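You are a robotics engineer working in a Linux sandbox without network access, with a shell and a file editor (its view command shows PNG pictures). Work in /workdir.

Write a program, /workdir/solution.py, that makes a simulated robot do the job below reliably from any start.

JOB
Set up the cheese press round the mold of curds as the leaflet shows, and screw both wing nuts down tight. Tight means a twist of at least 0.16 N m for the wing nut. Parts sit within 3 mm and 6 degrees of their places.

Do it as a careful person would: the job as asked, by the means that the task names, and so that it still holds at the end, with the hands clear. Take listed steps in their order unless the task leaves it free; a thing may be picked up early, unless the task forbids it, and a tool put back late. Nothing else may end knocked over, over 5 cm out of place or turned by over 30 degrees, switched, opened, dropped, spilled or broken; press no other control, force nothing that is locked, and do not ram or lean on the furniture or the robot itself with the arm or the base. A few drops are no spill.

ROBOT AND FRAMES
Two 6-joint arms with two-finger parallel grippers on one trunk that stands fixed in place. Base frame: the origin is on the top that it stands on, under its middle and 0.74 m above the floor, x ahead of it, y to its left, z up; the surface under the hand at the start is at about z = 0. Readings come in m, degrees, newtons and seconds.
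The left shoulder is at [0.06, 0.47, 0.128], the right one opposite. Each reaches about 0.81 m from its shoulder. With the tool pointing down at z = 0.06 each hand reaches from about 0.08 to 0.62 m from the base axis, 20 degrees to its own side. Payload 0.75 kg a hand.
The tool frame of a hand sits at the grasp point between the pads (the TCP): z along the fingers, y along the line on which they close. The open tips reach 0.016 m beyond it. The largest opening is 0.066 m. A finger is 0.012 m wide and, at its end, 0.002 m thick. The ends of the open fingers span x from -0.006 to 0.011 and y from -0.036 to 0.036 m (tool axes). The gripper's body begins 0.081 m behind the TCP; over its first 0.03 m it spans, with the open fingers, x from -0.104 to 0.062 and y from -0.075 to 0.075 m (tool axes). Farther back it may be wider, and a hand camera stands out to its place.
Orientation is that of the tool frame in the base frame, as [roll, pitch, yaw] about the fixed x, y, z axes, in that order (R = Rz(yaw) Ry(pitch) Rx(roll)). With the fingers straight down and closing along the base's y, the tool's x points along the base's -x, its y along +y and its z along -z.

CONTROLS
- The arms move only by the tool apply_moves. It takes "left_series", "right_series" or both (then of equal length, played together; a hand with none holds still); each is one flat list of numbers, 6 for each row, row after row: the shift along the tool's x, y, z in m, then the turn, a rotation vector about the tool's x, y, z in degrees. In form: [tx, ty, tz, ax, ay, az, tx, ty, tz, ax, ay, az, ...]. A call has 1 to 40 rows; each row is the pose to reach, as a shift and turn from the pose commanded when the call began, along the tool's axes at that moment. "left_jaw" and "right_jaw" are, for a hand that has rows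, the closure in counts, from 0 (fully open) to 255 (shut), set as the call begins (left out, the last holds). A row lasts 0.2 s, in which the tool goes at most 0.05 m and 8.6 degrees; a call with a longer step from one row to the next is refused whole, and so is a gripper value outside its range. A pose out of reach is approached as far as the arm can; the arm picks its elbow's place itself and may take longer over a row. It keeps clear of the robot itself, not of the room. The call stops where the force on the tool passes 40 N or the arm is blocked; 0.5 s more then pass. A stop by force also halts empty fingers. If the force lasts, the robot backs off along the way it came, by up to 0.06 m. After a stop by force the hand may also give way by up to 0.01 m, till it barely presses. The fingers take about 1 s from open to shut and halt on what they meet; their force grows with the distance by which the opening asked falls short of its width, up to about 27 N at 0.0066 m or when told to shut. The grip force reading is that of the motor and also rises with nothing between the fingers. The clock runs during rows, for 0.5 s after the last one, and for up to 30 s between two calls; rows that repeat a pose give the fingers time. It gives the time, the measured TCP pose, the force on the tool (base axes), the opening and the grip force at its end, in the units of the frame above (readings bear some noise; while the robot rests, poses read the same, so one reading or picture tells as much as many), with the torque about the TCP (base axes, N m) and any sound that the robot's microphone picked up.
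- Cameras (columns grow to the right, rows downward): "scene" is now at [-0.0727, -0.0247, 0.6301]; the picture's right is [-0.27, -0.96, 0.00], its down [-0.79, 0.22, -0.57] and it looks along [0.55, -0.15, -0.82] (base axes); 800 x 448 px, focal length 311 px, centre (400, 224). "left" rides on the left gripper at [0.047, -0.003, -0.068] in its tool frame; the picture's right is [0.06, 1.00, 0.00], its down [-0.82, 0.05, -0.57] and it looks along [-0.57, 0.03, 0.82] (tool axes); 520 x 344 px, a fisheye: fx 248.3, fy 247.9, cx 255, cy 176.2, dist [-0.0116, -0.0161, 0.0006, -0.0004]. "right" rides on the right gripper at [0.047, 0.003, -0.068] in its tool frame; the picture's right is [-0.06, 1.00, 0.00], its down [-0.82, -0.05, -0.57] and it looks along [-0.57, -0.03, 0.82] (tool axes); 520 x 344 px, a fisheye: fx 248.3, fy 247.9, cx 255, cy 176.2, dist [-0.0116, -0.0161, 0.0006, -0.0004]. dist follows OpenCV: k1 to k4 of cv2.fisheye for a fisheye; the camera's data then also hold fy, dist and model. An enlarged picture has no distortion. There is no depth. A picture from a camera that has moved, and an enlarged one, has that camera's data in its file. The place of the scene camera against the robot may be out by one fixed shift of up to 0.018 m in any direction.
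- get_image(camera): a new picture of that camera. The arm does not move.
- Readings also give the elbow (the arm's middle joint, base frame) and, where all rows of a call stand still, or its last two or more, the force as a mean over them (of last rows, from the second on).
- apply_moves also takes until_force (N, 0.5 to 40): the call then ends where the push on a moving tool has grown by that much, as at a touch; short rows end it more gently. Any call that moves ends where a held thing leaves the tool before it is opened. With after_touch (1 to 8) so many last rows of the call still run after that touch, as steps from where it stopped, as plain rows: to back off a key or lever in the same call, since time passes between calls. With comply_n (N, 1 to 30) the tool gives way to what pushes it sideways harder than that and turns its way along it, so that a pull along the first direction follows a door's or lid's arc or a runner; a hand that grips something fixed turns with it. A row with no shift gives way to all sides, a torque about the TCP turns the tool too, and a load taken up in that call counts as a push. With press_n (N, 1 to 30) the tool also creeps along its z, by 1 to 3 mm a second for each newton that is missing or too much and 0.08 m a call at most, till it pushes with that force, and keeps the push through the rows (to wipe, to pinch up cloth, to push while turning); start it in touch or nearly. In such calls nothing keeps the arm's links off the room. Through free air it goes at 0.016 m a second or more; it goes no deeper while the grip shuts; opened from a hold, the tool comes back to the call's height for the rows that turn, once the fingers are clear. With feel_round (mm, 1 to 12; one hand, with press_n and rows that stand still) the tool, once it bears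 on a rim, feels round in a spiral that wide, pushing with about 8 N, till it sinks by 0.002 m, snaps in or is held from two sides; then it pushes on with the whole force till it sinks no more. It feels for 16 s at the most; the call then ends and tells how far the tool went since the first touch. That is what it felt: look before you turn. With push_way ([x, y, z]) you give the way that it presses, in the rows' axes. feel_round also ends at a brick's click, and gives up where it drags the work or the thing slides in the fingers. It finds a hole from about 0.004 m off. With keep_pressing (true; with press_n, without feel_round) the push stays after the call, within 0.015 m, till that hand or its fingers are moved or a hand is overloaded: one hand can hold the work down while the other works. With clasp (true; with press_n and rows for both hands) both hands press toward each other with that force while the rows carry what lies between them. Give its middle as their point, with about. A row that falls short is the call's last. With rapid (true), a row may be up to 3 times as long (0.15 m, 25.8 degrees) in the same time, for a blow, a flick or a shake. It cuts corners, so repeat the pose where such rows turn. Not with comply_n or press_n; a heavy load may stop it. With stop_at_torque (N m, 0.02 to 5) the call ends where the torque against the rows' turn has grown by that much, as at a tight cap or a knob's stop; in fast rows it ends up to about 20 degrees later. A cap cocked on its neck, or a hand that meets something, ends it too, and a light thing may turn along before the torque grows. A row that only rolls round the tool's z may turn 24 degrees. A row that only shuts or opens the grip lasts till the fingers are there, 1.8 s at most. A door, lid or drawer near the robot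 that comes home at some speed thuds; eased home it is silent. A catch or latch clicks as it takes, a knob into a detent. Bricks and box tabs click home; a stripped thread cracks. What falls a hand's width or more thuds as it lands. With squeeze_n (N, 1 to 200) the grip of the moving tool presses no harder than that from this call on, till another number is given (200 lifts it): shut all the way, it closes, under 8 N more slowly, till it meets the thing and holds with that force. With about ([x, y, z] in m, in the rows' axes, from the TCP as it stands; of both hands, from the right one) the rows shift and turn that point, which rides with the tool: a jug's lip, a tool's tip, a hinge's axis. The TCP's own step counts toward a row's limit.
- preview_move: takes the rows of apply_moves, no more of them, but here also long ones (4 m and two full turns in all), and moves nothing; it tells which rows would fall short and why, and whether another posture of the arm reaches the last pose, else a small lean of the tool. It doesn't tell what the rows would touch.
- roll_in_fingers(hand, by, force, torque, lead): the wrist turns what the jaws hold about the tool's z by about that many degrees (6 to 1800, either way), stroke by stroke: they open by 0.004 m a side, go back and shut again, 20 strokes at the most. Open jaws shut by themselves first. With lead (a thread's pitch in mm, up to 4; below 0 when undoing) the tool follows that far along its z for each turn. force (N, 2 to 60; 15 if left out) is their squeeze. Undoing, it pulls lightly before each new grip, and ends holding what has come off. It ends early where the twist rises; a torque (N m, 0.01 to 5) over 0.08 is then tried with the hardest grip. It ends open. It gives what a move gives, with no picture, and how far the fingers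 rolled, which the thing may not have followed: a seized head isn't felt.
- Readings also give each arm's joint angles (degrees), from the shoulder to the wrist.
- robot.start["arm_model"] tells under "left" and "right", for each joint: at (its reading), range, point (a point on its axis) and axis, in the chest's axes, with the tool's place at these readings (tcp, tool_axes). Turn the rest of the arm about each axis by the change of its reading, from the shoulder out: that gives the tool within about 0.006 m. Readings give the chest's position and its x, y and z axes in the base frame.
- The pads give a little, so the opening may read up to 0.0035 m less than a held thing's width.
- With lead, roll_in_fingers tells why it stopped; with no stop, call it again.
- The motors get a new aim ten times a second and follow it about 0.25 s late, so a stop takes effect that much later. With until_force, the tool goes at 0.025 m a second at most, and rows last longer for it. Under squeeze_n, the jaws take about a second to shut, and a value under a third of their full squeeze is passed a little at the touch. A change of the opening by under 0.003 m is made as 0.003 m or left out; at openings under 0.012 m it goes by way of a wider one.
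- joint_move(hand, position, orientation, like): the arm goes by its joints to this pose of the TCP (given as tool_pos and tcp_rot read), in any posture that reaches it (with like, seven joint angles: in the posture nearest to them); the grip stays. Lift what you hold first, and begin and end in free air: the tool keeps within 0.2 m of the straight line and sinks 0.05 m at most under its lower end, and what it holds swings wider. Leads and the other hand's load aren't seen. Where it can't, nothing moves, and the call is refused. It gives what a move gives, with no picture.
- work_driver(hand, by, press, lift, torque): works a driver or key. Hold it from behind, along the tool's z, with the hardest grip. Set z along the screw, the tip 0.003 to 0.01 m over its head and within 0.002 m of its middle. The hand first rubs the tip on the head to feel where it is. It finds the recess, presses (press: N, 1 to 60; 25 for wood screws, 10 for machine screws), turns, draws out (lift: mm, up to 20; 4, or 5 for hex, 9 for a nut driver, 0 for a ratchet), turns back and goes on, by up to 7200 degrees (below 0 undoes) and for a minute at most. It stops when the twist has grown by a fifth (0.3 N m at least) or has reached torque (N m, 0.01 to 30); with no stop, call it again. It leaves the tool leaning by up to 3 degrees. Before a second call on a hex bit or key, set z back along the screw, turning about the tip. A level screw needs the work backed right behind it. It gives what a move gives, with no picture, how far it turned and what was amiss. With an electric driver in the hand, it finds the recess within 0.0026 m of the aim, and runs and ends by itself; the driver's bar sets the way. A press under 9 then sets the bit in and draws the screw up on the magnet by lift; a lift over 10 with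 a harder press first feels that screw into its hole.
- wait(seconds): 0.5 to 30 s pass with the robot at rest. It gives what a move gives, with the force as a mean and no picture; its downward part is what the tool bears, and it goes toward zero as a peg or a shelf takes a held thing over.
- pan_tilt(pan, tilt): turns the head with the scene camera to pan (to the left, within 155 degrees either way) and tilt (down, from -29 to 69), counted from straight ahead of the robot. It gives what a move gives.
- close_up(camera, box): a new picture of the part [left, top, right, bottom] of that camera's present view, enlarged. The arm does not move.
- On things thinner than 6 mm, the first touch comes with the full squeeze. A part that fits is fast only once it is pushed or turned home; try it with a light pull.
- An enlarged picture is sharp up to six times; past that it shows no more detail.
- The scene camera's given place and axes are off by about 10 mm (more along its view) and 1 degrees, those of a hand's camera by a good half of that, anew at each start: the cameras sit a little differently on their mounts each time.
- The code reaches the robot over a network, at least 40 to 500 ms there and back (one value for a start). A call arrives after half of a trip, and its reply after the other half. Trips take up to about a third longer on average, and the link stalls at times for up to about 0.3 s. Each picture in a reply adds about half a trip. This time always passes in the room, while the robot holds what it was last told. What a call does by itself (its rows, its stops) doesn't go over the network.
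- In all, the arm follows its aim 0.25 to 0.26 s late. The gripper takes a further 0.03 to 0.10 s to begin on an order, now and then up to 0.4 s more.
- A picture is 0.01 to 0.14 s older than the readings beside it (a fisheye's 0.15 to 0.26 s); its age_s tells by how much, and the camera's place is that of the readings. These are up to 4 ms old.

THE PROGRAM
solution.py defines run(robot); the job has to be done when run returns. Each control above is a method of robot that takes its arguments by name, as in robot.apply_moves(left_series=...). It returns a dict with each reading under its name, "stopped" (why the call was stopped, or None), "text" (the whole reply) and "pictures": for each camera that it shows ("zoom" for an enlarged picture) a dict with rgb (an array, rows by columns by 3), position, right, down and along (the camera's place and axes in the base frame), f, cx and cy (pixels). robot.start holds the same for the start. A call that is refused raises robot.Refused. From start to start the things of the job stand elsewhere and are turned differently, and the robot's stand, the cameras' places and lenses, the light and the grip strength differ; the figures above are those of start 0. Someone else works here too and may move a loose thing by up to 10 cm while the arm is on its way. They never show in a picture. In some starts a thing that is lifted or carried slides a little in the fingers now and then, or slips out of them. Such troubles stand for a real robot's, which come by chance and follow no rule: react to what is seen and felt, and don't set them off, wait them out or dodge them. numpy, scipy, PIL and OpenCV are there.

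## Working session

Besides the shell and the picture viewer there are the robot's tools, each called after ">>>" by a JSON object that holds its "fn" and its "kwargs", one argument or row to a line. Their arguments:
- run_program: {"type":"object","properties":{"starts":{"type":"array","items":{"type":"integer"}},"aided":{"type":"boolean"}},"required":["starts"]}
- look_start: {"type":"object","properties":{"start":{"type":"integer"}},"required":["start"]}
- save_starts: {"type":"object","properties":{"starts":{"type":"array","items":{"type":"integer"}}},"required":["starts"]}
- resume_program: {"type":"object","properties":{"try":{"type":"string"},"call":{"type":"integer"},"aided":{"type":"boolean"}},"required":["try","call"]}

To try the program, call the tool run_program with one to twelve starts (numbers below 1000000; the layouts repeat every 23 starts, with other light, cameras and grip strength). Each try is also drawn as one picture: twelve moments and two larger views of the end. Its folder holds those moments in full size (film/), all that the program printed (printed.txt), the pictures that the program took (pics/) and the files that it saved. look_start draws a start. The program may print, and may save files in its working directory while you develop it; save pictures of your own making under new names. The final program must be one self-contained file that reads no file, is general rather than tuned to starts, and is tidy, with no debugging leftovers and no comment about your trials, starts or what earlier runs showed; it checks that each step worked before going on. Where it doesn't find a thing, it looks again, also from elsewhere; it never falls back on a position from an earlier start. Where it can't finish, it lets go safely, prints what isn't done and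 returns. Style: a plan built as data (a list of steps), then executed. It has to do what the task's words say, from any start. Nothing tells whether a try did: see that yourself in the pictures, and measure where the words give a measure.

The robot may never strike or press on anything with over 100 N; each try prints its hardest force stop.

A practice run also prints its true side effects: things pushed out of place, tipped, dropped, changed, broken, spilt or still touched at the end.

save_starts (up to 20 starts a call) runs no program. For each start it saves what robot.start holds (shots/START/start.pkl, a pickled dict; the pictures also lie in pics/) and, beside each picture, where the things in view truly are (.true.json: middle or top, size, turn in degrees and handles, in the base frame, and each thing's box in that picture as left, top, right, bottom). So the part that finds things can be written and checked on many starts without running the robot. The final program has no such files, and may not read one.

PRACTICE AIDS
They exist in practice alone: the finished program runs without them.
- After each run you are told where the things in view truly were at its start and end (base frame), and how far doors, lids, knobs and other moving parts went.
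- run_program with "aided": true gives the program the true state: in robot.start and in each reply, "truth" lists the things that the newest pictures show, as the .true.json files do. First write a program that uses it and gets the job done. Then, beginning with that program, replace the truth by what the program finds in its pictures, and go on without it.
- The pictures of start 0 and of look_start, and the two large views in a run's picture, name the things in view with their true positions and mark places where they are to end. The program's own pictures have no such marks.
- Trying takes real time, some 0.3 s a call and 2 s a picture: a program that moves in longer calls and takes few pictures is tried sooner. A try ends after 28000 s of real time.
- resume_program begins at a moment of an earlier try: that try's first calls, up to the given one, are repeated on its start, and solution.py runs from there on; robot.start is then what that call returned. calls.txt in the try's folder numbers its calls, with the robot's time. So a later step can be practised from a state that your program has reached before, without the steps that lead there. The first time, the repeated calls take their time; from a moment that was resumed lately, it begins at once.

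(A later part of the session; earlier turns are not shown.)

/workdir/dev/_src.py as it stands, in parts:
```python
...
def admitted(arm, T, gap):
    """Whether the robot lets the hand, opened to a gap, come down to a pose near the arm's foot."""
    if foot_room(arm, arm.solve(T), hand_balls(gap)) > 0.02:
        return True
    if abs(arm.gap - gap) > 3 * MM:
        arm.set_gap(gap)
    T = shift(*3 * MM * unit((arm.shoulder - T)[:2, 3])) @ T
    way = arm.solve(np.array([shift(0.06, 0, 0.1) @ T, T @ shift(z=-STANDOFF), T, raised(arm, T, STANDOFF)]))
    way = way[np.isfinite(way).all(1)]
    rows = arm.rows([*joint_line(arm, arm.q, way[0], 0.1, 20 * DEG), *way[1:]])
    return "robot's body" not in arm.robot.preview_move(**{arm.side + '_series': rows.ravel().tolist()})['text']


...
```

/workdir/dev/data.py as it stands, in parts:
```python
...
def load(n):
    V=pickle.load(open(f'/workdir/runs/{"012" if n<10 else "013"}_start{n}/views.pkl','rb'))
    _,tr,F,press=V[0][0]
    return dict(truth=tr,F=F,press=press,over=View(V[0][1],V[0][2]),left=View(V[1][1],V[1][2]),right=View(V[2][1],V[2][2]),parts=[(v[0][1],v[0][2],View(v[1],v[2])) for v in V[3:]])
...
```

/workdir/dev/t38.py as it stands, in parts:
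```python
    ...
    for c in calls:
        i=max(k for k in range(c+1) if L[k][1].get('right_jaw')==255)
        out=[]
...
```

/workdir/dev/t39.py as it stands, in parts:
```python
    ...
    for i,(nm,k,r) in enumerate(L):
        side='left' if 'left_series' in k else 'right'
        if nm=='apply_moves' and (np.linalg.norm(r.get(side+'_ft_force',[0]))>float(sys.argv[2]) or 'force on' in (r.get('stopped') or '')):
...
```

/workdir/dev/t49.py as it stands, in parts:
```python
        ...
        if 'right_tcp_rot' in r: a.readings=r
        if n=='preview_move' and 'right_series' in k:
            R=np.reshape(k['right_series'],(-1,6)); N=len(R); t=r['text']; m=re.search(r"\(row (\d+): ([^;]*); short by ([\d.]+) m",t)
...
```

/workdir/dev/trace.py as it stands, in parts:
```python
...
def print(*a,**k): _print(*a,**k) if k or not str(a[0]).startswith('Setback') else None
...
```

View /workdir/runs/034_start14/film.png

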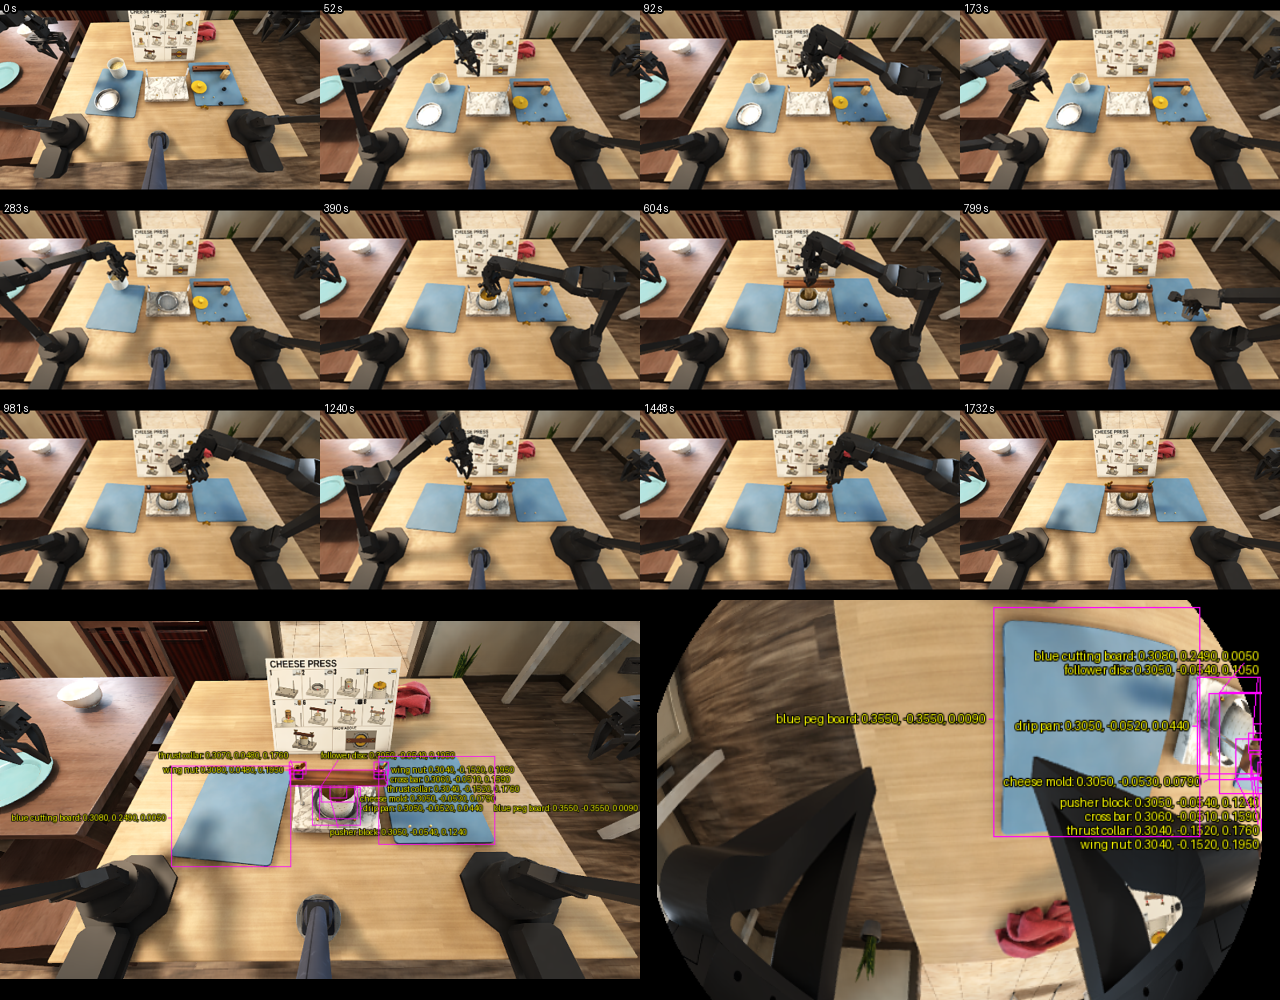

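```bash
cd /workdir; cat dev/rec.py; cat dev/off.py | head -60; ls runs/034_start6 | grep -v jpg; cat runs/034_start6/trace.txt | cut -c1-200 | head -70
```

```text
# ---- dev recorder
import pickle, time as _time, traceback
class Rec:
    def __init__(s, robot):
        s._r = robot; s.start = robot.start; s.Refused = robot.Refused; s.log = [('start', {}, robot.start)]
    def __getattr__(s, name):
        def f(**kw):
            try:
                r = getattr(s._r, name)(**kw)
            except s.Refused as e:
                s.log.append((name, kw, {'refused': str(e)})); raise
            s.log.append((name, kw, r)); return r
        return f
    def save(s):
        out = []
        for n, k, r in s.log:
            r = dict(r)
            r['pictures'] = {c: {**p, 'rgb': cv2.imencode('.jpg', np.asarray(p['rgb']), [1, 96])[1] if False else None} for c, p in r.get('pictures', {}).items()}
            out.append((n, k, r))
        pickle.dump(out, open('log.pkl', 'wb'))
def run(robot):
    np.set_printoptions(precision=2, suppress=True, linewidth=170)
    rec = Rec(robot)
    try:
        main(rec)
    except Exception:
        print(traceback.format_exc())
    finally:
        rec.save()
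from data import *
def restore(run,name,n=None):
    S=pickle.loads(pickle.load(open(f'/workdir/runs/{run}/states.pkl','rb'))[name]); f=Fake(n or int(run.split('start')[1])%23%20)
    b=Bench(f); b.__dict__.update(S['rest']); b.failed_grips=[]
    b.boards=[unpk(p) for p in S['boards']]; b.loose={k:[KINDS[k].shape.at(T) for T in v] for k,v in S['loose'].items()}; b.mounted={k:unpk(p) for k,p in S['mounted'].items()}
    for a,(d,fr,g,l) in zip(b.arms,S['arms']): a.__dict__.update({k:v for k,v in d.items() if k!='lens'})
    return b
def case(run,name,call):
    b=restore(run,name); r=[r for r in records(run) if r['tag']=='seen' and r['call']==call][0]; k=r['body'][0]
    body=upright(KINDS[k].shape.at(r['result'])); b.loose[k]=[body]+[x for x in b.loose[k] if np.linalg.norm(x.centre-body.centre)>.03 and x.centre[0]<.5]
    return b,body,seat(b,[s for s in PLAN if s.name==name][0])
ln=lambda T:round(np.arccos(-T[2,2])/DEG)
def show(m,place): return f"{m.arm.side[0].upper()} lean {ln(m.body.T@m.grip.T)}/{ln(m.goal@m.grip.T)} w{m.grip.width/MM:.0f} open {m.grip.opening/MM:.0f} gc {m.grip.cost:.1f} cost {m.cost:.1f} "+('PLACE' if m.place is place else f'@{(m.goal[:2,3]/MM).round()} tilt {tilt(m.goal)/DEG:.0f}')
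calls.txt
film
film.png
log.pkl
pics
printed.txt
solution.py
states.pkl
trace.txt
views.pkl
[0] STEP calibrating the arms t 0.0
[31] calib left 9 0.45 [ 1.05  0.17  0.07  0.03 -2.17  3.43]
[33] calib left 10 0.50 [ 1.04  0.21  0.05  0.02 -2.19  3.43]
[56] calib right 9 0.30 [ 0.51  0.15 -0.23  1.36 -0.15 -1.08]
[58] calib right 10 0.37 [ 0.53  0.18 -0.26  1.38 -0.15 -1.06]
[59] STEP finding the parts t 121.4
[62] found 2 views 16 s {'pan': [[190, 233, 11]], 'mold': [[418, 241, 53]], 'follower': [[352, -281, 25]], 'pusher': [[372, -496, 34]], 'bar': [[478, -310, 20]], 'collar': [[263, -489, 16], [266, -303
[62] STEP drip pan t 121.4
[66]  seen pan 0.60 [184.13 228.98  19.17] tilt 9.3 roll -3 err [ 0.26  0.2  -1.83]
[66]  move left cost 1.05 width 3 open 17 gripcost 0.00 lean 9 0 to [312.9  -50.96  33.  ] 0 1.8 s 
[75]   held pan 0.44 [-0.  -0.5 -0.6  0.2  0.   0. ] gap 2.8 err [-0.69  0.07  1.38]
[75]   held pan 0.45 [ 0.  -0.7 -0.7 -0.2 -0.6 -0.5] gap 2.8 err [-0.25 -0.06 -5.03]
[75]   held pan 0.29 [-0.  -0.5 -0.5 -0.1 -0.1  0.1] gap 2.8 err [ -0.93   0.11 -12.4 ]
[75]   held pan 0.32 [-0.  -0.   0.7 -0.  -0.3  0.2] gap 2.8 err [ -0.94  -0.33 -20.74]
[75]   held pan 0.30 [ 0.1  0.3 -1.1 -0.  -0.2 -0.4] gap 2.8 err [ -0.58  -0.96 -25.9 ]
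[81]   held pan 0.46 [-0.  -0.3  0.5 -0.1 -0.2 -0. ] gap 2.8 err [-0.13 -0.39  0.45]
[81]   held pan 0.50 [-0.  -0.  -0.8 -0.2 -1.3  0.2] gap 2.8 err [-0.04 -0.94 -5.11]
[81]   held pan 0.29 [-2.1 -0.1 -1.4 -0.  -0.1  0.2] gap 2.8 err [ -1.09  -2.55 -11.79]
[81]   held pan 0.25 [ 0.  -0.2  0.3 -0.  -0.3 -0.1] gap 2.8 err [  0.01  -0.39 -20.38]
[81]   held pan 0.28 [-0.1 -0.  -0.6  0.1 -0.   0.5] gap 2.8 err [ -0.2   -1.16 -26.61]
[91]   lowered [312.7 -51.1  50.3] -> [311.3 -50.2  32.2] left -0.8 [-3.7, 5.8, 0.9] err [ 0.37  0.67 -0.91]
[99]  seen pan 0.68 [310.84 -51.03  44.87] tilt 1.1 roll 1 err [-0.06 -0.03  0.87]
[99] STEP mold t 223.4
[104]  seen mold 0.74 [417.25 241.15  51.84] tilt 0.4 roll -0 err [-0.45  0.19 -1.16]
[104]  move left cost 0.31 width 3 open 17 gripcost 0.00 lean 0 0 to [310.92 -51.15  37.  ] 0 0.1 s 
[114]   held mold 0.61 [ 0.8  0.1  1.4  0.3  0.6 -0.6] gap 2.8 err [ 0.31 -0.   -2.42]
[114]   held mold 0.64 [ 0.9  0.1 -6.3  0.4  0.4 -0.8] gap 2.8 err [ 0.23  0.08 -1.82]
[114]   held mold 0.34 [ 0.1  0.1 -1.3  0.8  1.6 -0.1] gap 2.8 err [  0.22  -0.59 -14.04]
[114]   held mold 0.30 [-0.5  0.4  0.2  1.1  0.4  4.3] gap 2.8 err [  1.43  -5.38 -22.85]
[114]   held mold 0.37 [ 0.7 -0.6  4.9 -0.   0.9 -0.7] gap 2.8 err [ -0.24   0.07 -33.61]
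[122]   align 6 calls [ 1.8  0.4  4.5 -0.3 -0.1  0.1]
[123]   held mold 0.73 [-0.  -0.1 -1.8  0.  -0.2 -0.6] gap 2.8 err [-0.16  0.35 -0.33]
[129]   align 6 calls [-0.4 -1.   0.  -0.2  0.  -0.2]
[132]   lowered [310.5 -52.6  47.1] -> [310.4 -51.5  36.8] left -0.2 [-3.6, 7.0, -4.0] err [-0.43  0.31 -0.66]
[139]  seen mold 0.72 [310.66 -51.21  79.76] tilt 0.4 roll -0 err [-0.25  0.79 -0.24]
[139] STEP follower t 292.2
[144]  seen follower 0.86 [ 351.04 -280.72   27.04] tilt 0.2 roll 0 err [ 0.04 -0.4   1.04]
[144]  move right cost 0.24 width 25 open 39 gripcost 0.00 lean 0 0 to [310.98 -51.1   89.  ] 0 0.1 s 
[153]   held follower 0.90 [ 0.8  0.2  0.4 -0.5 -1.2 -0. ] gap 24.2 err [ 0.59 -0.2   0.37]
[158]   held follower 0.86 [ 0.2  0.   0.1 -0.1 -0.   0. ] gap 24.2 err [ 0.65  0.2  -0.14]
[164]   align 6 calls [ 0.2  0.8  1.   0.1 -0.  -0.1]
[179]   lowered [311.2 -50.3 127. ] -> [310.9 -50.5  88.2] left 9.2 [2.5, 4.6, 12.5] err [ 0.94  0.41 -0.28]
[186]  seen follower 0.82 [310.09 -50.83 104.97] tilt 0.9 roll -1 err [ 0.19  0.19 -0.03]
[186] STEP pusher t 371.3
[191]  seen pusher 0.85 [ 371.01 -495.53   34.6 ] tilt 0.2 roll 0 err [ 0.17 -0.53 -0.4 ]
[191]  move right cost 0.39 width 42 open 58 gripcost 0.00 lean 0 0 to [310.27 -50.63  98.48] 0 0.1 s 
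[201]   held pusher 0.77 [ 0.7 -0.9 -1.1 -0.3 -0.4  0.1] gap 40.3 err [0.21 0.19 0.04]
[205]   held pusher 0.80 [ 0.   0.  -0.  -0.1  0.1 -0. ] gap 40.3 err [-0.24 -0.34 -0.21]
[218]   lowered [310.7 -50.2 123.7] -> [310.2 -50.9  98.8] left 0.3 [1.3, 2.6, 14.1] err [ 0.06  0.22 -0.31]
[225]  seen pusher 0.84 [309.4  -50.77 123.64] tilt 1.8 roll 0 err [-0.5   0.25 -0.36]
[225] STEP cross bar t 434.4
[230]  seen bar 0.84 [ 477.63 -310.77   19.39] tilt 1.0 roll 0 err [ 0.08 -0.71 -0.61]
[230]  move right cost 1.08 width 36 open 52 gripcost 0.20 lean 1 0 to [312.9  -50.96 148.48] 0 0.5 s 
[242]   held bar 0.93 [-1.6 -0.7 -1.   1.8  0.1  0.2] gap 35.3 err [ 0.14 -0.2  -0.03]
[246]   held bar 0.94 [-0.5 -0.2 -0.5 -1.2  0.2  0.1] gap 35.3 err [-0.38  0.13  0.05]
[268]   lowered [312.8 -50.4 195.1] -> [313.6 -50.8 149.3] left 0.8 [0.6, 1.9, 9.7] err [-0.3   0.11  0.25]
[275]  seen bar 0.90 [313.91 -51.45 159.14] tilt 0.9 roll 0 err [ 0.01 -0.5   0.14]
[275] STEP right collar t 504.2
[279]  seen collar 0.86 [ 262.45 -488.75   17.27] tilt 0.2 roll 0 err [-0.24 -0.82  0.27]
[279]  move right cost 1.47 width 22 open 36 gripcost 0.40 lean 0 0 to [ 314.68 -150.95  168.48] 0 3.7 s 
[288]   held collar 0.80 [-0.4  0.2 -0.8  2.2  3.8 -0.2] gap 20.1 err [ 0.61 -0.68  1.01]
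[291]   held collar 0.84 [ 0.8 -0.4 -0.1 -1.2 -2.7  0.1] gap 20.1 err [ 0.27  0.33 -0.02]
[302]   lowered [ 314.8 -151.1  195.1] -> [ 315.2 -150.1  168.6] left 0.1 [0.7, 3.0, 3.1] err [-0.47  0.82  0.56]
[309]  seen collar 0.83 [ 315.43 -150.54  176.24] tilt 2.3 roll 1 err [0.75 0.41 0.24]
[309] STEP left collar t 564.3
[314]  seen collar 0.87 [ 266.02 -302.14   17.19] tilt 0.2 roll -0 err [-0.35 -0.31  0.19]
[314]  move right cost 2.80 width 22 open 36 gripcost 0.40 lean 15 15 to [311.11  49.02 168.48] 0 2.4 s 
[323]   held collar 0.74 [-0.5 -0.1 -1.8 -0.3  3.9  0.1] gap 20.5 err [ 1.04 -0.94  1.62]
[327]   held collar 0.74 [ 0.  -0.1 -0.1 -0.4 -0.1  0.1] gap 20.5 err [ 0.41 -0.49  1.18]
[333]   align 6 calls [-0.7  0.4  1.4  0.1  0.2  0.2]
```

```bash
cd /workdir; sed -n '/STEP right wing nut/,/STEP running/p' runs/034_start3/trace.txt | cut -c1-220
```

```text
[364] STEP right wing nut t 750.2
[369]  seen nut 0.77 [ 164.79 -406.64    7.15] tilt 91.5 roll -18 err [ 0.32 -0.17 -1.85]
[369]  no move 0.0
[369]  no move 4.6
[407]  no move 7.7
[427]  no move 4.2
[427] SETBACK no grip is free ['main', 'persist', 'mount', 'next_move']
[432] found 2 views 2 s {'nut': [[134, -150, 9], [163, -406, 9]]}
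[436]  seen nut 0.81 [ 134.15 -150.56    9.06] tilt 91.3 roll 0 err [0.62 0.11 0.06]
[436]  no move 0.0
[436]  move right cost 2.71 width 42 open 56 gripcost 0.20 lean 24 38 to [ 144.35 -131.51    3.92] 30 2.7 s G:tips
[445]   held nut 0.75 [ 0.1  0.2 -0.5  1.8  3.6  0.4] gap 40.7 err [0.7  0.44 1.12]
[448]   held nut 0.84 [ 0.2 -0.7  0.3 -1.6 -1.  -0. ] gap 40.7 err [-0.01 -0.01 -0.04]
[452]   lowered [ 143.8 -131.2    7.5] -> [ 144.7 -131.7    3.9] left 0.0 [-0.1, -3.7, 2.0] err [-0.69 -0.07  0.08]
[461]  seen nut 0.81 [ 141.03 -134.33   11.41] tilt 0.7 roll -0 err [ 0.09 -0.49  0.41]
[461]  move right cost 0.50 width 18 open 32 gripcost 0.00 lean 1 0 to [302.51 -69.65 191.  ] 0 0.1 s G:hub
[469]   held nut 0.85 [-0.  -0.3 -0.7  0.6  1.6 -0.1] gap 16.9 err [ 0.32 -0.42  0.77]
[472]   held nut 0.84 [-0.6  0.   0.7 -0.   0.9  0.2] gap 16.9 err [ 0.04  0.15 -0.27]
[478]   lowered [302.5 -70.  195.3] -> [302.7 -69.8 190.1] left 4.1 [2.8, 3.2, 13.7] err [ 0.11 -0.22 -0.21]
[481]   thread True dz -1.2 [ -4.2  -6.3 -10.8] gap 16.9 err [ 0.28 -0.67 -0.45]
[488]  seen nut 0.81 [302.49 -69.53 201.05] tilt 1.4 roll 1 err [-0.02  0.13  0.05]
[488] STEP left wing nut t 964.5
[492]  seen nut 0.75 [ 165.   -406.27    7.79] tilt 90.2 roll -19 err [ 0.53  0.2  -1.21]
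[492]  no move 0.0
[492]  no move 4.3
[531]  no move 7.8
[551]  no move 4.1
[551] SETBACK no grip is free ['main', 'persist', 'mount', 'next_move']
[556] found 2 views 1 s {'nut': [[163, -406, 9]]}
[560]  seen nut 0.75 [ 164.98 -406.43    7.78] tilt 91.3 roll -18 err [ 0.51  0.04 -1.22]
[560]  no move 0.0
[560]  no move 4.8
[600]  no move 7.6
[621]  no move 4.1
[621] SETBACK no grip is free ['main', 'persist', 'mount', 'next_move']
[626] found 2 views 1 s {'nut': [[163, -406, 9]]}
[630]  seen nut 0.74 [ 165.09 -406.44    7.81] tilt 91.3 roll -18 err [ 0.62  0.03 -1.19]
[630]  no move 0.0
[630]  no move 4.0
[670]  no move 7.3
[691]  no move 4.0
[691] SETBACK no grip is free ['main', 'persist', 'mount', 'next_move']
[696] found 2 views 1 s {'nut': [[163, -406, 9]]}
[700]  seen nut 0.77 [ 165.05 -406.13    8.37] tilt 91.9 roll -18 err [ 0.58  0.34 -0.63]
[700]  no move 0.0
[702]  move right cost 7.90 width 42 open 50 gripcost 4.60 lean 36 30 to [150.   124.15   3.92] 30 3.7 s G:scoop
[749]  move right cost 7.42 width 42 open 50 gripcost 4.60 lean 36 30 to [ 311.7  -370.     18.88] 90 7.2 s G:scoop
[759]   held nut 0.76 [-0.7  0.3  0.3  3.  -1.5  2.1] gap 40.7 err [ 1.32 -0.01 -1.24]
[761]   held nut 0.80 [-0.8  0.2  0.4  0.2  3.3 -0.2] gap 40.7 err [ 0.68  0.39 -0.88]
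[766]   lowered [ 311.6 -370.3   23. ] -> [ 311.8 -370.    18.7] left -0.1 [-3.9, -2.8, 1.7] err [ 0.75  0.67 -0.26]
[773]  seen nut 0.78 [ 299.39 -367.55   18.3 ] tilt 90.8 roll 19 err [ 0.96  0.1  -0.7 ]
[773]  no move 0.0
[773]  move right cost 3.92 width 16 open 25 gripcost 1.00 lean 18 49 to [145.07 -82.92   3.92] 30 2.9 s G:wing
[781]   held nut 0.83 [ 1.8  1.2 -2.4  0.6  1.9  1. ] gap 14.4 err [-1.38 -1.51  0.76]
[784]   held nut 0.78 [ 0.4  0.1 -0.6  0.4  0.3  0.1] gap 14.4 err [-1.57 -1.26  1.89]
[788]   lowered [145.6 -82.6  12.2] -> [145.4 -82.7   7.2] left -0.2 [-0.1, 0.9, 2.1] err [-0.92 -1.91  2.35]
[796]  seen nut 0.85 [148.25 -82.8   11.25] tilt 0.7 roll -1 err [0.1  0.19 0.25]
[796]  move left cost 0.45 width 18 open 32 gripcost 0.00 lean 1 0 to [307.25 130.29 191.  ] 0 0.0 s G:hub
[809]   held nut 0.84 [-0.7 -0.2  0.   1.   2.9 -0.1] gap 16.9 err [ 0.54  0.62 -0.59]
[813]   held nut 0.84 [-0.5 -0.   0.6  0.3  0.1 -0.4] gap 16.9 err [ 1.29  1.36 -0.28]
[821]   lowered [307.4 130.2 194.7] -> [307.8 130.2 189.4] left 3.4 [0.3, 1.0, 14.7] err [ 0.4   0.04 -0.93]
[824]   thread True dz -1.5 [  0.9  -1.2 -20.1] gap 16.9 err [-0.37 -0.62 -1.41]
[831]  seen nut 0.82 [307.45 130.24 201.75] tilt 0.7 roll 0 err [ 0.2  -0.05  0.75]
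[831] STEP running the left wing nut down t 1448.0
```

```bash
cd /workdir/dev; cat > t52.py <<'EOF'
import pickle,glob,sys,numpy as np
np.set_printoptions(precision=1,suppress=True,linewidth=200)
for run in sys.argv[1:]:
  for d in sorted(glob.glob(f'/workdir/runs/{run}_*')):
    L=pickle.load(open(d+'/log.pkl','rb'))
    last={}
    for n,k,r in L:
        for t in r.get('truth') or []:
            last.setdefault(t['name'],[])
        names={t['name'] for t in r.get('truth') or []}
        for nm in names: last[nm]=[t for t in r['truth'] if t['name']==nm]
    if 'cheese press base' in last: c=np.array(last['cheese press base'][0]['centre'])
    else: c=np.mean([t['centre'] for t in last['wing nut']],0)
    print(d[-11:],'press',c[:2]*1e3, *[f"{nm.split()[0 if nm[0] in 'fp' else 1]} {(np.array(last[nm][0]['centre'])-c)[:2]*1e3}" for nm in ('drip pan','cheese mold','follower disc','pusher block','cross bar')])
print(last['drip pan'])
EOF
python3 t52.py 033 034; cat ../start0/pics/000_scene.true.json 2>/dev/null | head -50; ls ../start0/pics ../shots/0 ../shots/0/pics
```

```text
/033_start0 press [305. -50.] pan [0. 0.] mold [ 1. -1.] follower [ 1. -1.] pusher [ 0. -1.] bar [0. 0.]
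033_start11 press [305.   0.] pan [ 0. -1.] mold [0. 0.] follower [1. 1.] pusher [1. 1.] bar [0. 0.]
033_start13 press [305. -50.] pan [0. 1.] mold [0. 2.] follower [0. 4.] pusher [0. 4.] bar [1. 1.]
033_start14 press [305. -50.] pan [ 1. -1.] mold [ 2. -2.] follower [ 3. -1.] pusher [ 3. -1.] bar [0. 1.]
033_start16 press [305. -50.] pan [ 0. -1.] mold [ 1. -2.] follower [ 1. -2.] pusher [ 2. -1.] bar [0. 0.]
033_start17 press [305.  50.] pan [ 0. -1.] mold [ 0. -1.] follower [ 0. -1.] pusher [ 1. -1.] bar [1. 0.]
/033_start2 press [305.  50.] pan [ 1. -1.] mold [ 1. -1.] follower [ 2. -1.] pusher [ 2. -2.] bar [1. 0.]
/033_start3 press [305.  50.] pan [ 0. -1.] mold [ 0. -2.] follower [0. 0.] pusher [1. 0.] bar [0. 1.]
/033_start4 press [305.   0.] pan [2. 0.] mold [ 2. -1.] follower [ 3. -1.] pusher [ 3. -1.] bar [-1.  0.]
/033_start5 press [305. -50.] pan [-1.  1.] mold [-2.  1.] follower [-1.  0.] pusher [ 14. -78.] bar [ 156. -397.]
/033_start8 press [305. -50.] pan [ 0. -1.] mold [ 1. -2.] follower [ 1. -1.] pusher [ 1. -1.] bar [0. 0.]
/033_start9 press [305. -50.] pan [ 1. -1.] mold [ 2. -1.] follower [2. 0.] pusher [1. 0.] bar [1. 1.]
034_start10 press [305.   0.] pan [-1.  0.] mold [0. 0.] follower [1. 1.] pusher [1. 2.] bar [0. 0.]
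034_start12 press [305.  50.] pan [ 1. -1.] mold [ 1. -1.] follower [1. 0.] pusher [2. 1.] bar [-1.  1.]
034_start14 press [306. -52.] pan [-1.  0.] mold [-1. -1.] follower [-1. -2.] pusher [-1. -2.] bar [0. 1.]
034_start15 press [305.   0.] pan [0. 0.] mold [0. 0.] follower [0. 0.] pusher [0. 1.] bar [0. 0.]
034_start17 press [305.  50.] pan [ 1. -1.] mold [ 0. -2.] follower [ 1. -2.] pusher [ 0. -2.] bar [0. 1.]
034_start18 press [305.  50.] pan [-1. -1.] mold [-1. -2.] follower [-1. -2.] pusher [-1. -2.] bar [ 0. -1.]
034_start19 press [305.  50.] pan [ 1. -1.] mold [ 1. -2.] follower [ 2. -1.] pusher [ 1. -2.] bar [0. 0.]
/034_start3 press [305.  50.] pan [ 1. -1.] mold [ 2. -1.] follower [2. 0.] pusher [2. 0.] bar [1. 1.]
/034_start5 press [305. -50.] pan [1. 0.] mold [1. 0.] follower [2. 0.] pusher [2. 0.] bar [1. 0.]
/034_start6 press [305. -50.] pan [-2.  0.] mold [-2.  0.] follower [-2.  0.] pusher [-3.  0.] bar [ 1. -1.]
/034_start7 press [305.  50.] pan [1. 0.] mold [2. 0.] follower [2. 1.] pusher [3. 1.] bar [0. 1.]
/034_start8 press [305. -50.] pan [1. 1.] mold [1. 0.] follower [1. 1.] pusher [2. 1.] bar [0. 1.]
[{'name': 'drip pan', 'centre': [0.306, -0.049, 0.044], 'size': [0.14, 0.14, 0.022], 'yaw': -75.0, 'tilt': 0, 'foot_top_z': [0.033, 0.055]}]
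../shots/0:
pics
start.pkl

../shots/0/pics:
000_left.json
000_left.png
000_left.true.json
000_right.json
000_right.png
000_right.true.json
000_scene.json
000_scene.png
000_scene.true.json

../start0/pics:
000_left.json
000_left.png
000_right.json
000_right.png
000_scene.json
000_scene.png
```

View /workdir/start0/pics/000_scene.png

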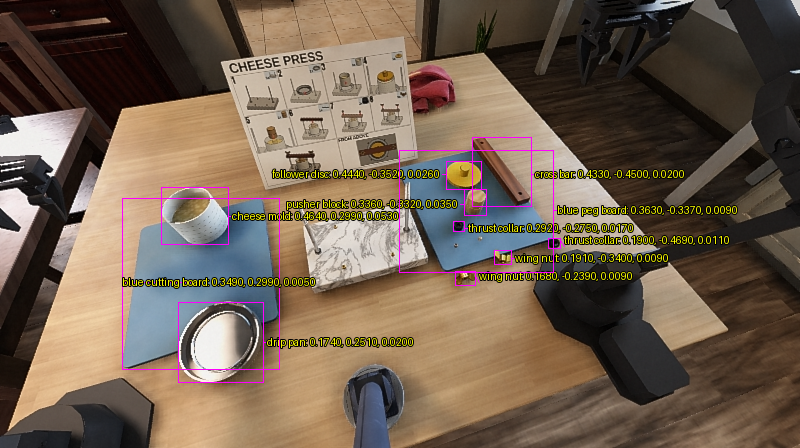

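```bash
cd /workdir/dev; cat > t53.py <<'EOF'
import re,glob,sys,numpy as np
np.set_printoptions(precision=2,suppress=True,linewidth=200)
vec=lambda s:np.array([float(x) for x in s.replace(',',' ').split()])
R={}
for run in sys.argv[1:]:
  for d in sorted(glob.glob(f'/workdir/runs/{run}_*')):
    step=None; low=None
    for l in open(d+'/trace.txt'):
        if 'STEP' in l: step=l.split('STEP ')[1].split(' t ')[0]; low=None
        if step not in('drip pan','mold','follower','pusher'): continue
        B=re.findall(r'\[([^\]]*)\]',l)[1:]
        if ' move ' in l and B: aim=vec(B[0]); low=None
        if 'lowered' in l: low=[vec(b) for b in B]
        if ' seen ' in l and low is not None and aim[2]>30 and low[1][2]>25:
            s=[vec(b) for b in B]
            if len(low)<4 or len(s)<2: s.append(np.zeros(3)); low.append(np.zeros(3))
            row=np.concatenate([(low[0]-aim)[:2],(low[1]-aim)[:2],low[3][:2],(s[0]-s[1]-low[1]+low[3])[:2],s[1][:2],(s[0]-aim)[:2]])
            R.setdefault(step,[]).append(row); low=None
for k,v in R.items():
    v=np.array(v); print(k,len(v),'  start-aim | end-aim | load err | release | seen err | seen-aim'); print(' mean',v.mean(0)); print(' std ',v.std(0)); print(' max ',abs(v).max(0))
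EOF
python3 t53.py 033 034
```

```text
drip pan 24   start-aim | end-aim | load err | release | seen err | seen-aim
 mean [-0.15 -0.34  0.02 -0.61 -0.14 -0.1  -0.03 -0.12  0.01 -0.01  0.13 -0.64]
 std  [0.42 0.66 0.75 0.85 0.39 0.39 0.28 0.29 0.29 0.37 0.83 0.76]
 max  [1.02 2.82 1.84 2.18 0.64 0.75 1.   1.11 0.56 0.82 2.06 1.83]
mold 26   start-aim | end-aim | load err | release | seen err | seen-aim
 mean [ 0.18  0.05  0.25 -0.91 -0.34 -0.16 -0.16  0.15 -0.09 -0.27  0.34 -0.87]
 std  [0.4  0.7  0.47 0.77 0.36 0.46 0.21 0.29 0.29 0.38 0.61 0.65]
 max  [0.84 1.66 1.3  2.66 1.29 0.84 1.06 1.02 0.57 0.8  1.68 2.02]
follower 25   start-aim | end-aim | load err | release | seen err | seen-aim
 mean [ 0.06 -0.2   0.64  1.02  0.24  0.15 -0.09 -0.09  0.02 -0.2   0.32  0.57]
 std  [0.39 0.57 0.56 0.64 0.48 0.36 0.05 0.34 0.41 0.38 0.57 0.71]
 max  [0.77 2.1  1.57 2.67 0.94 1.07 0.19 1.07 1.26 1.22 1.28 2.53]
pusher 24   start-aim | end-aim | load err | release | seen err | seen-aim
 mean [ 0.13 -0.05  0.34  0.3  -0.01 -0.09  0.03  0.07  0.09 -0.15  0.48  0.32]
 std  [0.49 0.4  0.45 0.85 0.33 0.31 0.27 0.35 0.39 0.4  0.64 1.04]
 max  [1.05 1.02 1.16 2.32 0.56 0.83 0.93 1.03 0.92 1.14 1.67 2.27]
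```

```bash
cd /workdir/dev; cat > t54.py <<'EOF'
from data import *
import re,sys
np.set_printoptions(precision=1,suppress=True,linewidth=200)
for run in sys.argv[1:]:
    L=pickle.load(open(f'/workdir/runs/{run}/log.pkl','rb')); step=None
    for l in open(f'/workdir/runs/{run}/trace.txt'):
        if 'STEP' in l: step=l.split('STEP ')[1].split(' t ')[0]
        if ' move ' in l: side=l.split(' move ')[1].split()[0]
        if 'lowered' in l and step in('drip pan','mold','follower','pusher'):
            c=int(l[1:].split(']')[0]); i=c
            while len(L[i][1].get(side+'_series',[]))==12 and L[i-1][2].get(side+'_tool_pos',[0,0,0])[2]>L[i][2][side+'_tool_pos'][2]-1e-3 and L[i-1][0]=='apply_moves': i-=1
            P=np.array([L[j][2][side+'_tool_pos'] for j in range(i,c+1)])*1e3
            print(run,step); print((P-P[0]).T)
EOF
python3 t54.py 034_start6 034_start7 033_start13
```

```text
034_start6 drip pan
[[  0.   -0.8  -1.1  -1.3  -1.1  -1.2  -1.9  -2.1]
 [  0.    1.4   1.    2.    1.6   1.1   2.    2.3]
 [  0.   -3.5  -5.6  -8.7 -10.7 -13.8 -17.7 -21.3]]
034_start6 mold
[[ 0.  -0.8 -1.3 -0.6 -0.7]
 [ 0.  -1.2  0.4 -0.7 -0.6]
 [ 0.   0.1 -5.2 -6.2 -9.9]]
034_start6 follower
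[[  0.   -0.2  -0.7  -0.8  -1.2  -1.7  -2.   -2.7  -2.5  -2.3  -1.8  -2.   -2.1  -2.3  -2.1  -1.9  -1.8  -2.2  -2.1  -2.2  -2.2]
 [  0.   -1.3  -2.   -2.2  -1.7  -1.6  -1.8  -2.2  -2.7  -2.5  -2.2  -2.2  -2.1  -2.5  -2.2  -2.6  -2.3  -2.6  -2.2  -2.   -1.9]
 [  0.   -1.2  -1.8  -1.3  -1.3  -1.3  -2.4  -7.4 -10.1 -14.6 -15.5 -17.4 -23.4 -26.1 -26.  -30.8 -33.5 -37.3 -39.4 -40.1 -40.1]]
034_start6 pusher
[[  0.   -0.1  -0.2  -0.6  -0.7  -0.8  -0.8  -0.8  -0.9  -0.9  -0.9  -0.8  -0.6]
 [  0.   -0.3   0.1  -0.9  -1.   -1.1  -1.4  -1.3  -1.   -1.4  -1.4  -1.2  -0.9]
 [  0.   -2.4  -8.6  -8.7  -9.7 -12.4 -17.1 -20.4 -22.5 -25.  -27.1 -27.1 -27.3]]
034_start7 drip pan
[[  0.    1.3   0.8   1.    1.1   1.1   1.5   0.6   0.6   0.1]
 [  0.   -1.1   0.1   0.4   0.    0.1  -0.5  -0.1  -0.1  -0.3]
 [  0.   -1.7  -1.4  -2.8  -7.3 -10.4 -12.8 -16.4 -18.5 -19.5]]
034_start7 mold
[[  0.   -0.4  -0.4  -0.2  -0.3   0.   -0.1  -0.3]
 [  0.    0.    0.   -0.1   0.   -0.3  -0.3  -0.9]
 [  0.   -2.2  -2.   -5.6  -7.8  -9.6  -9.9 -10.3]]
034_start7 follower
[[  0.    0.8   1.    0.8   0.5   0.4   0.3   0.4   0.    0.1   0.8   0.8   0.8   1.2   1.2]
 [  0.    0.8   0.7   0.5   1.4   1.    0.9   1.2   1.3   1.2   0.7   1.    1.1   1.8   2.1]
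 [  0.   -1.9  -4.   -4.5 -10.9 -13.1 -16.  -17.8 -22.2 -28.2 -28.4 -29.9 -29.9 -31.6 -31.9]]
034_start7 follower
[[  0.    0.1   0.8   0.6   0.4   0.2   0.6   0.7   0.6   0.7   0.7   0.7   0.3   0.6   0.8   0.8]
 [  0.    0.2   0.3   0.6   1.    0.8   0.3   0.4   0.5   0.3   0.5   0.3   0.9   0.4   0.3   0.2]
 [  0.   -4.1  -5.4  -8.3 -10.7 -16.5 -17.6 -19.7 -21.4 -25.4 -28.7 -31.4 -35.6 -36.  -38.1 -38.1]]
034_start7 pusher
[[  0.   -2.7  -3.5  -4.7  -3.   -2.8  -4.2  -3.9  -3.7  -3.8  -3.7  -3.6  -3.4  -3.5  -3.5  -3.4]
 [  0.    0.9  -0.4   1.2   1.2   0.7   1.    1.1   0.9   1.    1.2   1.3   1.2   1.7   1.2   1.4]
 [  0.    0.1  -0.7  -1.1  -0.2  -0.1  -2.9  -4.9  -6.8 -10.4 -13.  -15.7 -18.5 -20.7 -25.8 -26. ]]
033_start13 drip pan
[[  0.   -0.4  -0.7  -0.7  -0.6  -0.8  -0.7  -0.3  -0.1   0.1   1.2   0.1  -0.3]
 [  0.    2.4   2.6   2.2   0.9   0.9   1.9   1.9   1.5   1.9   1.2   2.    2.8]
 [  0.   -2.9  -2.4  -1.5  -1.3  -2.4  -5.2  -6.7  -9.3 -11.9 -15.2 -18.3 -18.7]]
033_start13 mold
[[ 0.  -0.9 -0.7 -1.  -1.4]
 [ 0.  -0.5 -0.6 -0.2  0. ]
 [ 0.   0.1 -1.1 -5.9 -9.4]]
033_start13 follower
[[  0.   -0.4  -0.4  -1.   -0.2  -0.9  -0.5  -0.7  -1.   -1.2  -0.6  -0.5  -0.9  -0.5  -0.5   0.1]
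 [  0.   -0.9  -0.7  -0.5   0.6  -0.5   0.2  -0.3  -0.5  -0.6  -0.3  -0.1   0.9   1.    1.    1.2]
 [  0.   -3.9  -5.5 -10.2 -11.2 -18.3 -18.2 -20.9 -25.1 -26.5 -30.4 -31.8 -35.7 -37.1 -37.3 -37.5]]
033_start13 pusher
[[  0.    0.5   1.5   0.9   1.4   1.3   1.5   1.1   1.4   1.4   1.4   1.4   1.3   1.3]
 [  0.    0.3  -0.6   0.    0.4   0.2   0.    0.6   0.6   0.4   0.4   0.5   0.3   0.4]
 [  0.   -1.9  -7.   -8.7 -11.7 -14.4 -16.4 -23.4 -24.2 -26.1 -26.1 -26.1 -26.1 -26.4]]
```

```bash
cd /workdir; grep -n -E "move|seen nut|SETBACK" runs/033_start3/trace.txt | sed -n '/nut/,$p' | cut -c1-180 | head -30; echo; sed -n '/STEP right wing nut/,/STEP running/p' runs/034_start8/trace.txt | grep -v held | cut -c1-190; cat dev/t40.py; ls runs/034_start3 | grep _369_
```

```text
69:[368]  seen nut 0.79 [ 133.94 -150.75    8.49] tilt 91.4 roll 0 err [ 0.38  0.   -0.51]
70:[368]  no move 0.0
71:[368]  move right cost 2.77 width 42 open 56 gripcost 0.40 lean 24 38 to [ 144.35 -131.51    3.92] 30 2.4 s G:tips
75:[393]  seen nut 0.69 [ 143.5  -132.74   13.18] tilt 4.2 roll -3 err [ 0.49 -0.78  2.18]
76:[393]  move right cost 0.43 width 18 open 32 gripcost 0.00 lean 4 0 to [302.51 -69.69 191.  ] 0 0.0 s G:hub
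81:[421]  seen nut 0.79 [302.42 -69.72 201.02] tilt 0.4 roll 0 err [-0.09 -0.03  0.02]
83:[425]  seen nut 0.77 [ 165.19 -406.54    7.75] tilt 92.3 roll -19 err [ 0.62  0.01 -1.25]
84:[425]  no move 0.0
85:[425]  no move 4.2
86:[465]  no move 7.1
87:[465] SETBACK no grip is free ['main', 'persist', 'mount', 'next_move']
89:[474]  seen nut 0.76 [ 164.98 -406.99    7.63] tilt 91.8 roll -19 err [ 0.41 -0.45 -1.37]
90:[474]  no move 0.0
91:[474]  no move 4.6
92:[507]  move right cost 4.83 width 13 open 19 gripcost 1.40 lean 21 40 to [ 310.13 -364.15   18.88] 90 7.0 s G:hub
93:[511] SETBACK the right arm cannot reach there ['take', 'align', 'slide', 'send', 'command']
95:[520]  seen nut 0.77 [ 165.22 -406.83    7.81] tilt 93.3 roll -19 err [ 0.65 -0.28 -1.19]
96:[520]  no move 0.0
97:[520]  no move 4.8
98:[554]  move right cost 6.16 width 13 open 19 gripcost 1.40 lean 21 40 to [ 310.13 -364.15   18.88] 90 7.6 s G:hub
99:[559] SETBACK the right arm cannot reach there ['take', 'align', 'slide', 'send', 'command']
101:[568]  seen nut 0.77 [ 165.33 -406.6     8.18] tilt 91.0 roll -19 err [ 0.76 -0.05 -0.82]
102:[568]  no move 0.0
103:[568]  no move 3.9
104:[607]  move right cost 7.73 width 13 open 19 gripcost 1.40 lean 21 40 to [ 310.13 -364.15   18.88] 90 6.4 s G:hub
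105:[612] SETBACK the right arm cannot reach there ['take', 'align', 'slide', 'send', 'command']
107:[621]  seen nut 0.75 [ 165.13 -406.68    7.79] tilt 91.4 roll -18 err [ 0.56 -0.14 -1.21]
108:[621]  no move 0.0
109:[621]  no move 3.9
110:[666]  no move 7.0

[356] STEP right wing nut t 664.3
[361]  seen nut 0.74 [ 215.51 -314.75   18.43] tilt 93.3 roll -19 err [ 1.16 -0.37 -0.57]
[361]  no move 0.0
[361]  move right cost 4.72 width 16 open 25 gripcost 1.20 lean 20 49 to [ 367.07 -415.07   13.92] 30 7.0 s G:wing
[375]   lowered [ 367.8 -414.9   21.1] -> [ 366.9 -415.1   16.5] left -0.9 [0.2, -1.0, 2.2] err [ 0.87 -2.04  1.62]
[382]  seen nut 0.80 [ 366.68 -413.11   22.28] tilt 0.5 roll -0 err [ 0.73 -0.11  1.28]
[382]  move right cost 0.42 width 18 open 32 gripcost 0.00 lean 0 0 to [ 303.05 -140.74  191.  ] 0 0.0 s G:hub
[391]   align 6 calls [ 1.2 -0.1  0.2  0.  -0.2 -0. ]
[404]   lowered [ 302.6 -140.9  194.9] -> [ 304.1 -140.7  188.8] left 2.8 [0.4, -2.5, 14.2] err [ 0.94 -0.12 -1.55]
[407]   thread True dz -1.4 [  2.8   4.3 -16.7] gap 16.8 err [-0.42 -0.04 -2.05]
[414]  seen nut 0.83 [ 303.23 -140.4   201.27] tilt 0.2 roll -0 err [0.18 0.35 0.27]
[414] STEP left wing nut t 788.4
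[419]  seen nut 0.77 [ 170.21 -371.52    8.21] tilt 93.9 roll -20 err [ 1.09 -0.32 -0.79]
[419]  no move 0.0
[419]  no move 5.0
[514]  no move 11.7
[565]  no move 6.4
[565] SETBACK no grip is free ['main', 'persist', 'mount', 'next_move']
[570] found 2 views 1 s {'nut': [[169, -371, 9]]}
[574]  seen nut 0.81 [ 169.91 -371.23    8.2 ] tilt 90.2 roll -18 err [ 0.79 -0.03 -0.8 ]
[574]  no move 0.0
[576]  move right cost 7.62 width 42 open 50 gripcost 4.60 lean 35 30 to [142.93 -85.07   3.92] 30 4.1 s G:scoop
[644]  move right cost 6.50 width 42 open 50 gripcost 4.60 lean 29 23 to [136.97 -11.3    8.88] 90 10.3 s G:scoop
[660]   lowered [137.3 -10.9  12.8] -> [136.8 -11.4   8.6] left -0.3 [0.4, 2.1, 1.8] err [ 0.27 -1.06 -1.43]
[667]  seen nut 0.85 [138.07   0.97   8.81] tilt 91.0 roll -19 err [ 0.45 -0.96 -0.19]
[667]  no move 0.0
[667]  move left cost 3.95 width 16 open 25 gripcost 1.00 lean 18 49 to [264.35 268.49  13.92] 30 2.3 s G:wing
[685]   lowered [264.9 268.4  21.6] -> [264.8 266.9  17.6] left 0.2 [-0.7, 4.9, 0.2] err [ 0.81 -1.98  2.71]
[692]  seen nut 0.80 [262.64 268.33  21.12] tilt 0.5 roll 0 err [-0.07 -0.1   0.12]
[692]  move left cost 0.51 width 18 open 32 gripcost 0.00 lean 1 0 to [303.86  59.26 191.  ] 0 0.1 s G:hub
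[706] found 2 views 0 s {'nut': [[304, 59, 203]]}
[710]  seen nut 0.39 [313.98  55.67 169.04] tilt 144.4 roll 3 err [ 10.93 196.41 -31.96]
[714] found 2 views 1 s {'nut': [[261, 268, 21]]}
[718]  seen nut 0.80 [260.72 268.54  21.56] tilt 1.7 roll -0 err [0.01 0.1  0.56]
[718]  move left cost 0.52 width 18 open 32 gripcost 0.00 lean 2 0 to [303.86  59.26 191.  ] 0 0.1 s G:hub
[736]   lowered [303.9  58.7 194.1] -> [303.1  59.4 189.4] left 3.4 [-1.9, 3.5, 11.6] err [-0.87  0.3  -0.92]
[739]   thread True dz -2.9 [  0.5   0.6 -18.7] gap 15.6 err [ 0.1  -0.04 -2.94]
[746]  seen nut 0.80 [303.81  59.28 202.07] tilt 2.4 roll -1 err [-0.05  0.02  1.07]
[746] STEP running the left wing nut down t 1172.5
from off import *
def nm(o): return next((k for k in('STAND','LEAFLET','PRESS','BOARD','PEGS','TABLE',*[x.upper() for x in KINDS]) if globals()[k].solids is o.solids))
def fam(g): return 'scoop' if g.sink else 'tips' if g.width>.02 else 'wing' if abs(carry(g.T,[0,0,TIP])[0])>.009 else 'hub'
def why(b,body,n=2):
  k=kind_of(body); fl=floors(b.boards); obs=[t for t in b.obstacles(body) if t not in fl]
  for arm in b.arms:
    out={}
    for g in k.turning or k.grips:
        tools=body.T@np.array(k.symmetries)@g.T; s=strain(arm,tools,STANDOFF); ok=(tools[:,2,2]<-.5)&np.isfinite(arm.solve(tools)).all(1)
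        if not ok.any(): continue
        tools=tools[ok]; balls=hand_balls(g.opening); balls[:,3]+=7*MM*(balls[:,3]>0)
        q=np.nan_to_num(arm.solve(approaches(tools,STANDOFF,[.15,.45,1])))
        be=clearance(arm,q[0],balls,fl)+g.sink; bs=np.array([clearance(arm,q,balls,[o]).min(0) for o in obs]); ft=foot_room(arm,q[0],balls)
        for i in range(len(tools)): out.setdefault(fam(g),[]).append((min(be[i]/MM,bs[:,i].min()/MM,arm.leeway(q[:,i]).min()/DEG-4,ft[i]/MM+20),f'below {be[i]/MM:.1f} beside {bs[:,i].min()/MM:.1f} {nm(obs[bs[:,i].argmin()])} foot {ft[i]/MM:.0f} lean {ln(tools[i])} open {g.opening/MM:.0f} gc {g.cost:.1f} strain {s[ok][i]:.1f} q {(q[0,i]/DEG).round()}'))
    for f,o in out.items():
        for x in sorted(o,reverse=True)[:n]: print('  ',arm.side,f,x[1])
if __name__=='__main__':
    b,body,place=case(sys.argv[1],sys.argv[2],int(sys.argv[3]))
    for a in b.arms: a.readings=b.robot.start
    print(body.centre/MM,body.T[:3,2]); why(b,body)
v049_369_seen_nut.jpg
v050_369_seen_nut.jpg
```

```bash
cd /workdir/dev; cat > t55.py <<'EOF'
from data import *
import sys,re
run,a,b=sys.argv[1],int(sys.argv[2]),int(sys.argv[3])
L=pickle.load(open(f'/workdir/runs/{run}/log.pkl','rb'))
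for i in range(a,b):
    n,k,r=L[i]
    if n=='preview_move': print(i,len(k.get('right_series',k.get('left_series')))//6,r['text'][:330].replace('\n',' | '))
    else: print(i,n,k.get('right_jaw'))
EOF
python3 t55.py 034_start3 370 385; python3 t55.py 034_start3 701 704; cat data.py
```

```text
370 apply_moves 166
371 6 right hand would fall short: row 4, 5 (row 4: the arm would meet the robot's body; short by 0.005 m and 0.0 degrees; another posture of the arm reaches the last pose)
372 6 right hand would fall short: row 4, 5 (row 4: the arm would meet the robot's body; short by 0.004 m and 0.0 degrees; another posture of the arm reaches the last pose)
373 14 right hand would fall short: row 13 (row 13: the arm would meet the robot's body; short by 0.042 m and 1.0 degrees; another posture of the arm reaches the last pose)
374 apply_moves 182
375 6 right hand would fall short: row 4, 5 (row 4: the arm would meet the robot's body; short by 0.004 m and 0.0 degrees; another posture of the arm reaches the last pose)
376 14 right hand would fall short: row 13 (row 13: the arm would meet the robot's body; short by 0.042 m and 1.0 degrees; another posture of the arm reaches the last pose)
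377 apply_moves 166
378 6 right hand would fall short: row 5 (row 5: the arm would meet the robot's body; short by 0.042 m and 1.0 degrees; another posture of the arm reaches the last pose)
379 14 right hand would fall short: row 13 (row 13: the arm would meet the robot's body; short by 0.041 m and 1.0 degrees; another posture of the arm reaches the last pose)
380 6 right hand would fall short: row 5 (row 5: the arm would meet the robot's body; short by 0.041 m and 1.0 degrees; another posture of the arm reaches the last pose)
381 14 right hand would fall short: row 13 (row 13: the arm would meet the robot's body; short by 0.04 m and 1.0 degrees; another posture of the arm reaches the last pose)
382 apply_moves 182
383 6 right hand would fall short: row 5 (row 5: the arm would meet the robot's body; short by 0.041 m and 1.0 degrees; another posture of the arm reaches the last pose)
384 14 right hand would fall short: row 13 (row 13: the arm would meet the robot's body; short by 0.04 m and 1.0 degrees; another posture of the arm reaches the last pose)
701 apply_moves 62
702 5 every row is in reach
703 apply_moves 166
from lib import *
def load(n):
    V=pickle.load(open(f'/workdir/runs/{"012" if n<10 else "013"}_start{n}/views.pkl','rb'))
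    _,tr,F,press=V[0][0]
    return dict(truth=tr,F=F,press=press,over=View(V[0][1],V[0][2]),left=View(V[1][1],V[1][2]),right=View(V[2][1],V[2][2]),parts=[(v[0][1],v[0][2],View(v[1],v[2])) for v in V[3:]])
def u8(v): return np.clip(v.rgb,0,255).astype(np.uint8)
B={'pan':PAN,'mold':MOLD,'follower':FOLLOWER,'pusher':PUSHER,'bar':BAR,'collar':COLLAR,'nut':NUT}
def tkind(t): return [k for k in B if k in t['name']][0]
def true_body(t,F,sg=1):
    b=B[tkind(t)]
    R=turn('z',t['yaw']*DEG)@turn('x',sg*t['tilt']*DEG)
    return b.at(F@pose(position=t['centre'])@R@pose(position=-b.middle))
def unpk(p):
    k,T,half=p
    if k in KINDS: return KINDS[k].shape.at(T)
    if k!='fingers': return globals()[k].at(T)
    return fingers(max(2*(half[1]-.03),0)).at(T)
def unview(v):
    p,T,sc,*w=v; p=dict(p); p['rgb']=cv2.imdecode(p['jpg'],1); return View(p,T,w[0] if w else None,[unpk(s) for s in sc])
def records(run): return pickle.load(open(f'/workdir/runs/{run}/views.pkl','rb'))
def truth_near(r,name,centre):
    c=[t for t in r['truth'] or [] if name in t['name']]
    return min(c,key=lambda t:np.linalg.norm(carry(r['F'],t['centre'])-centre)) if c else None
```

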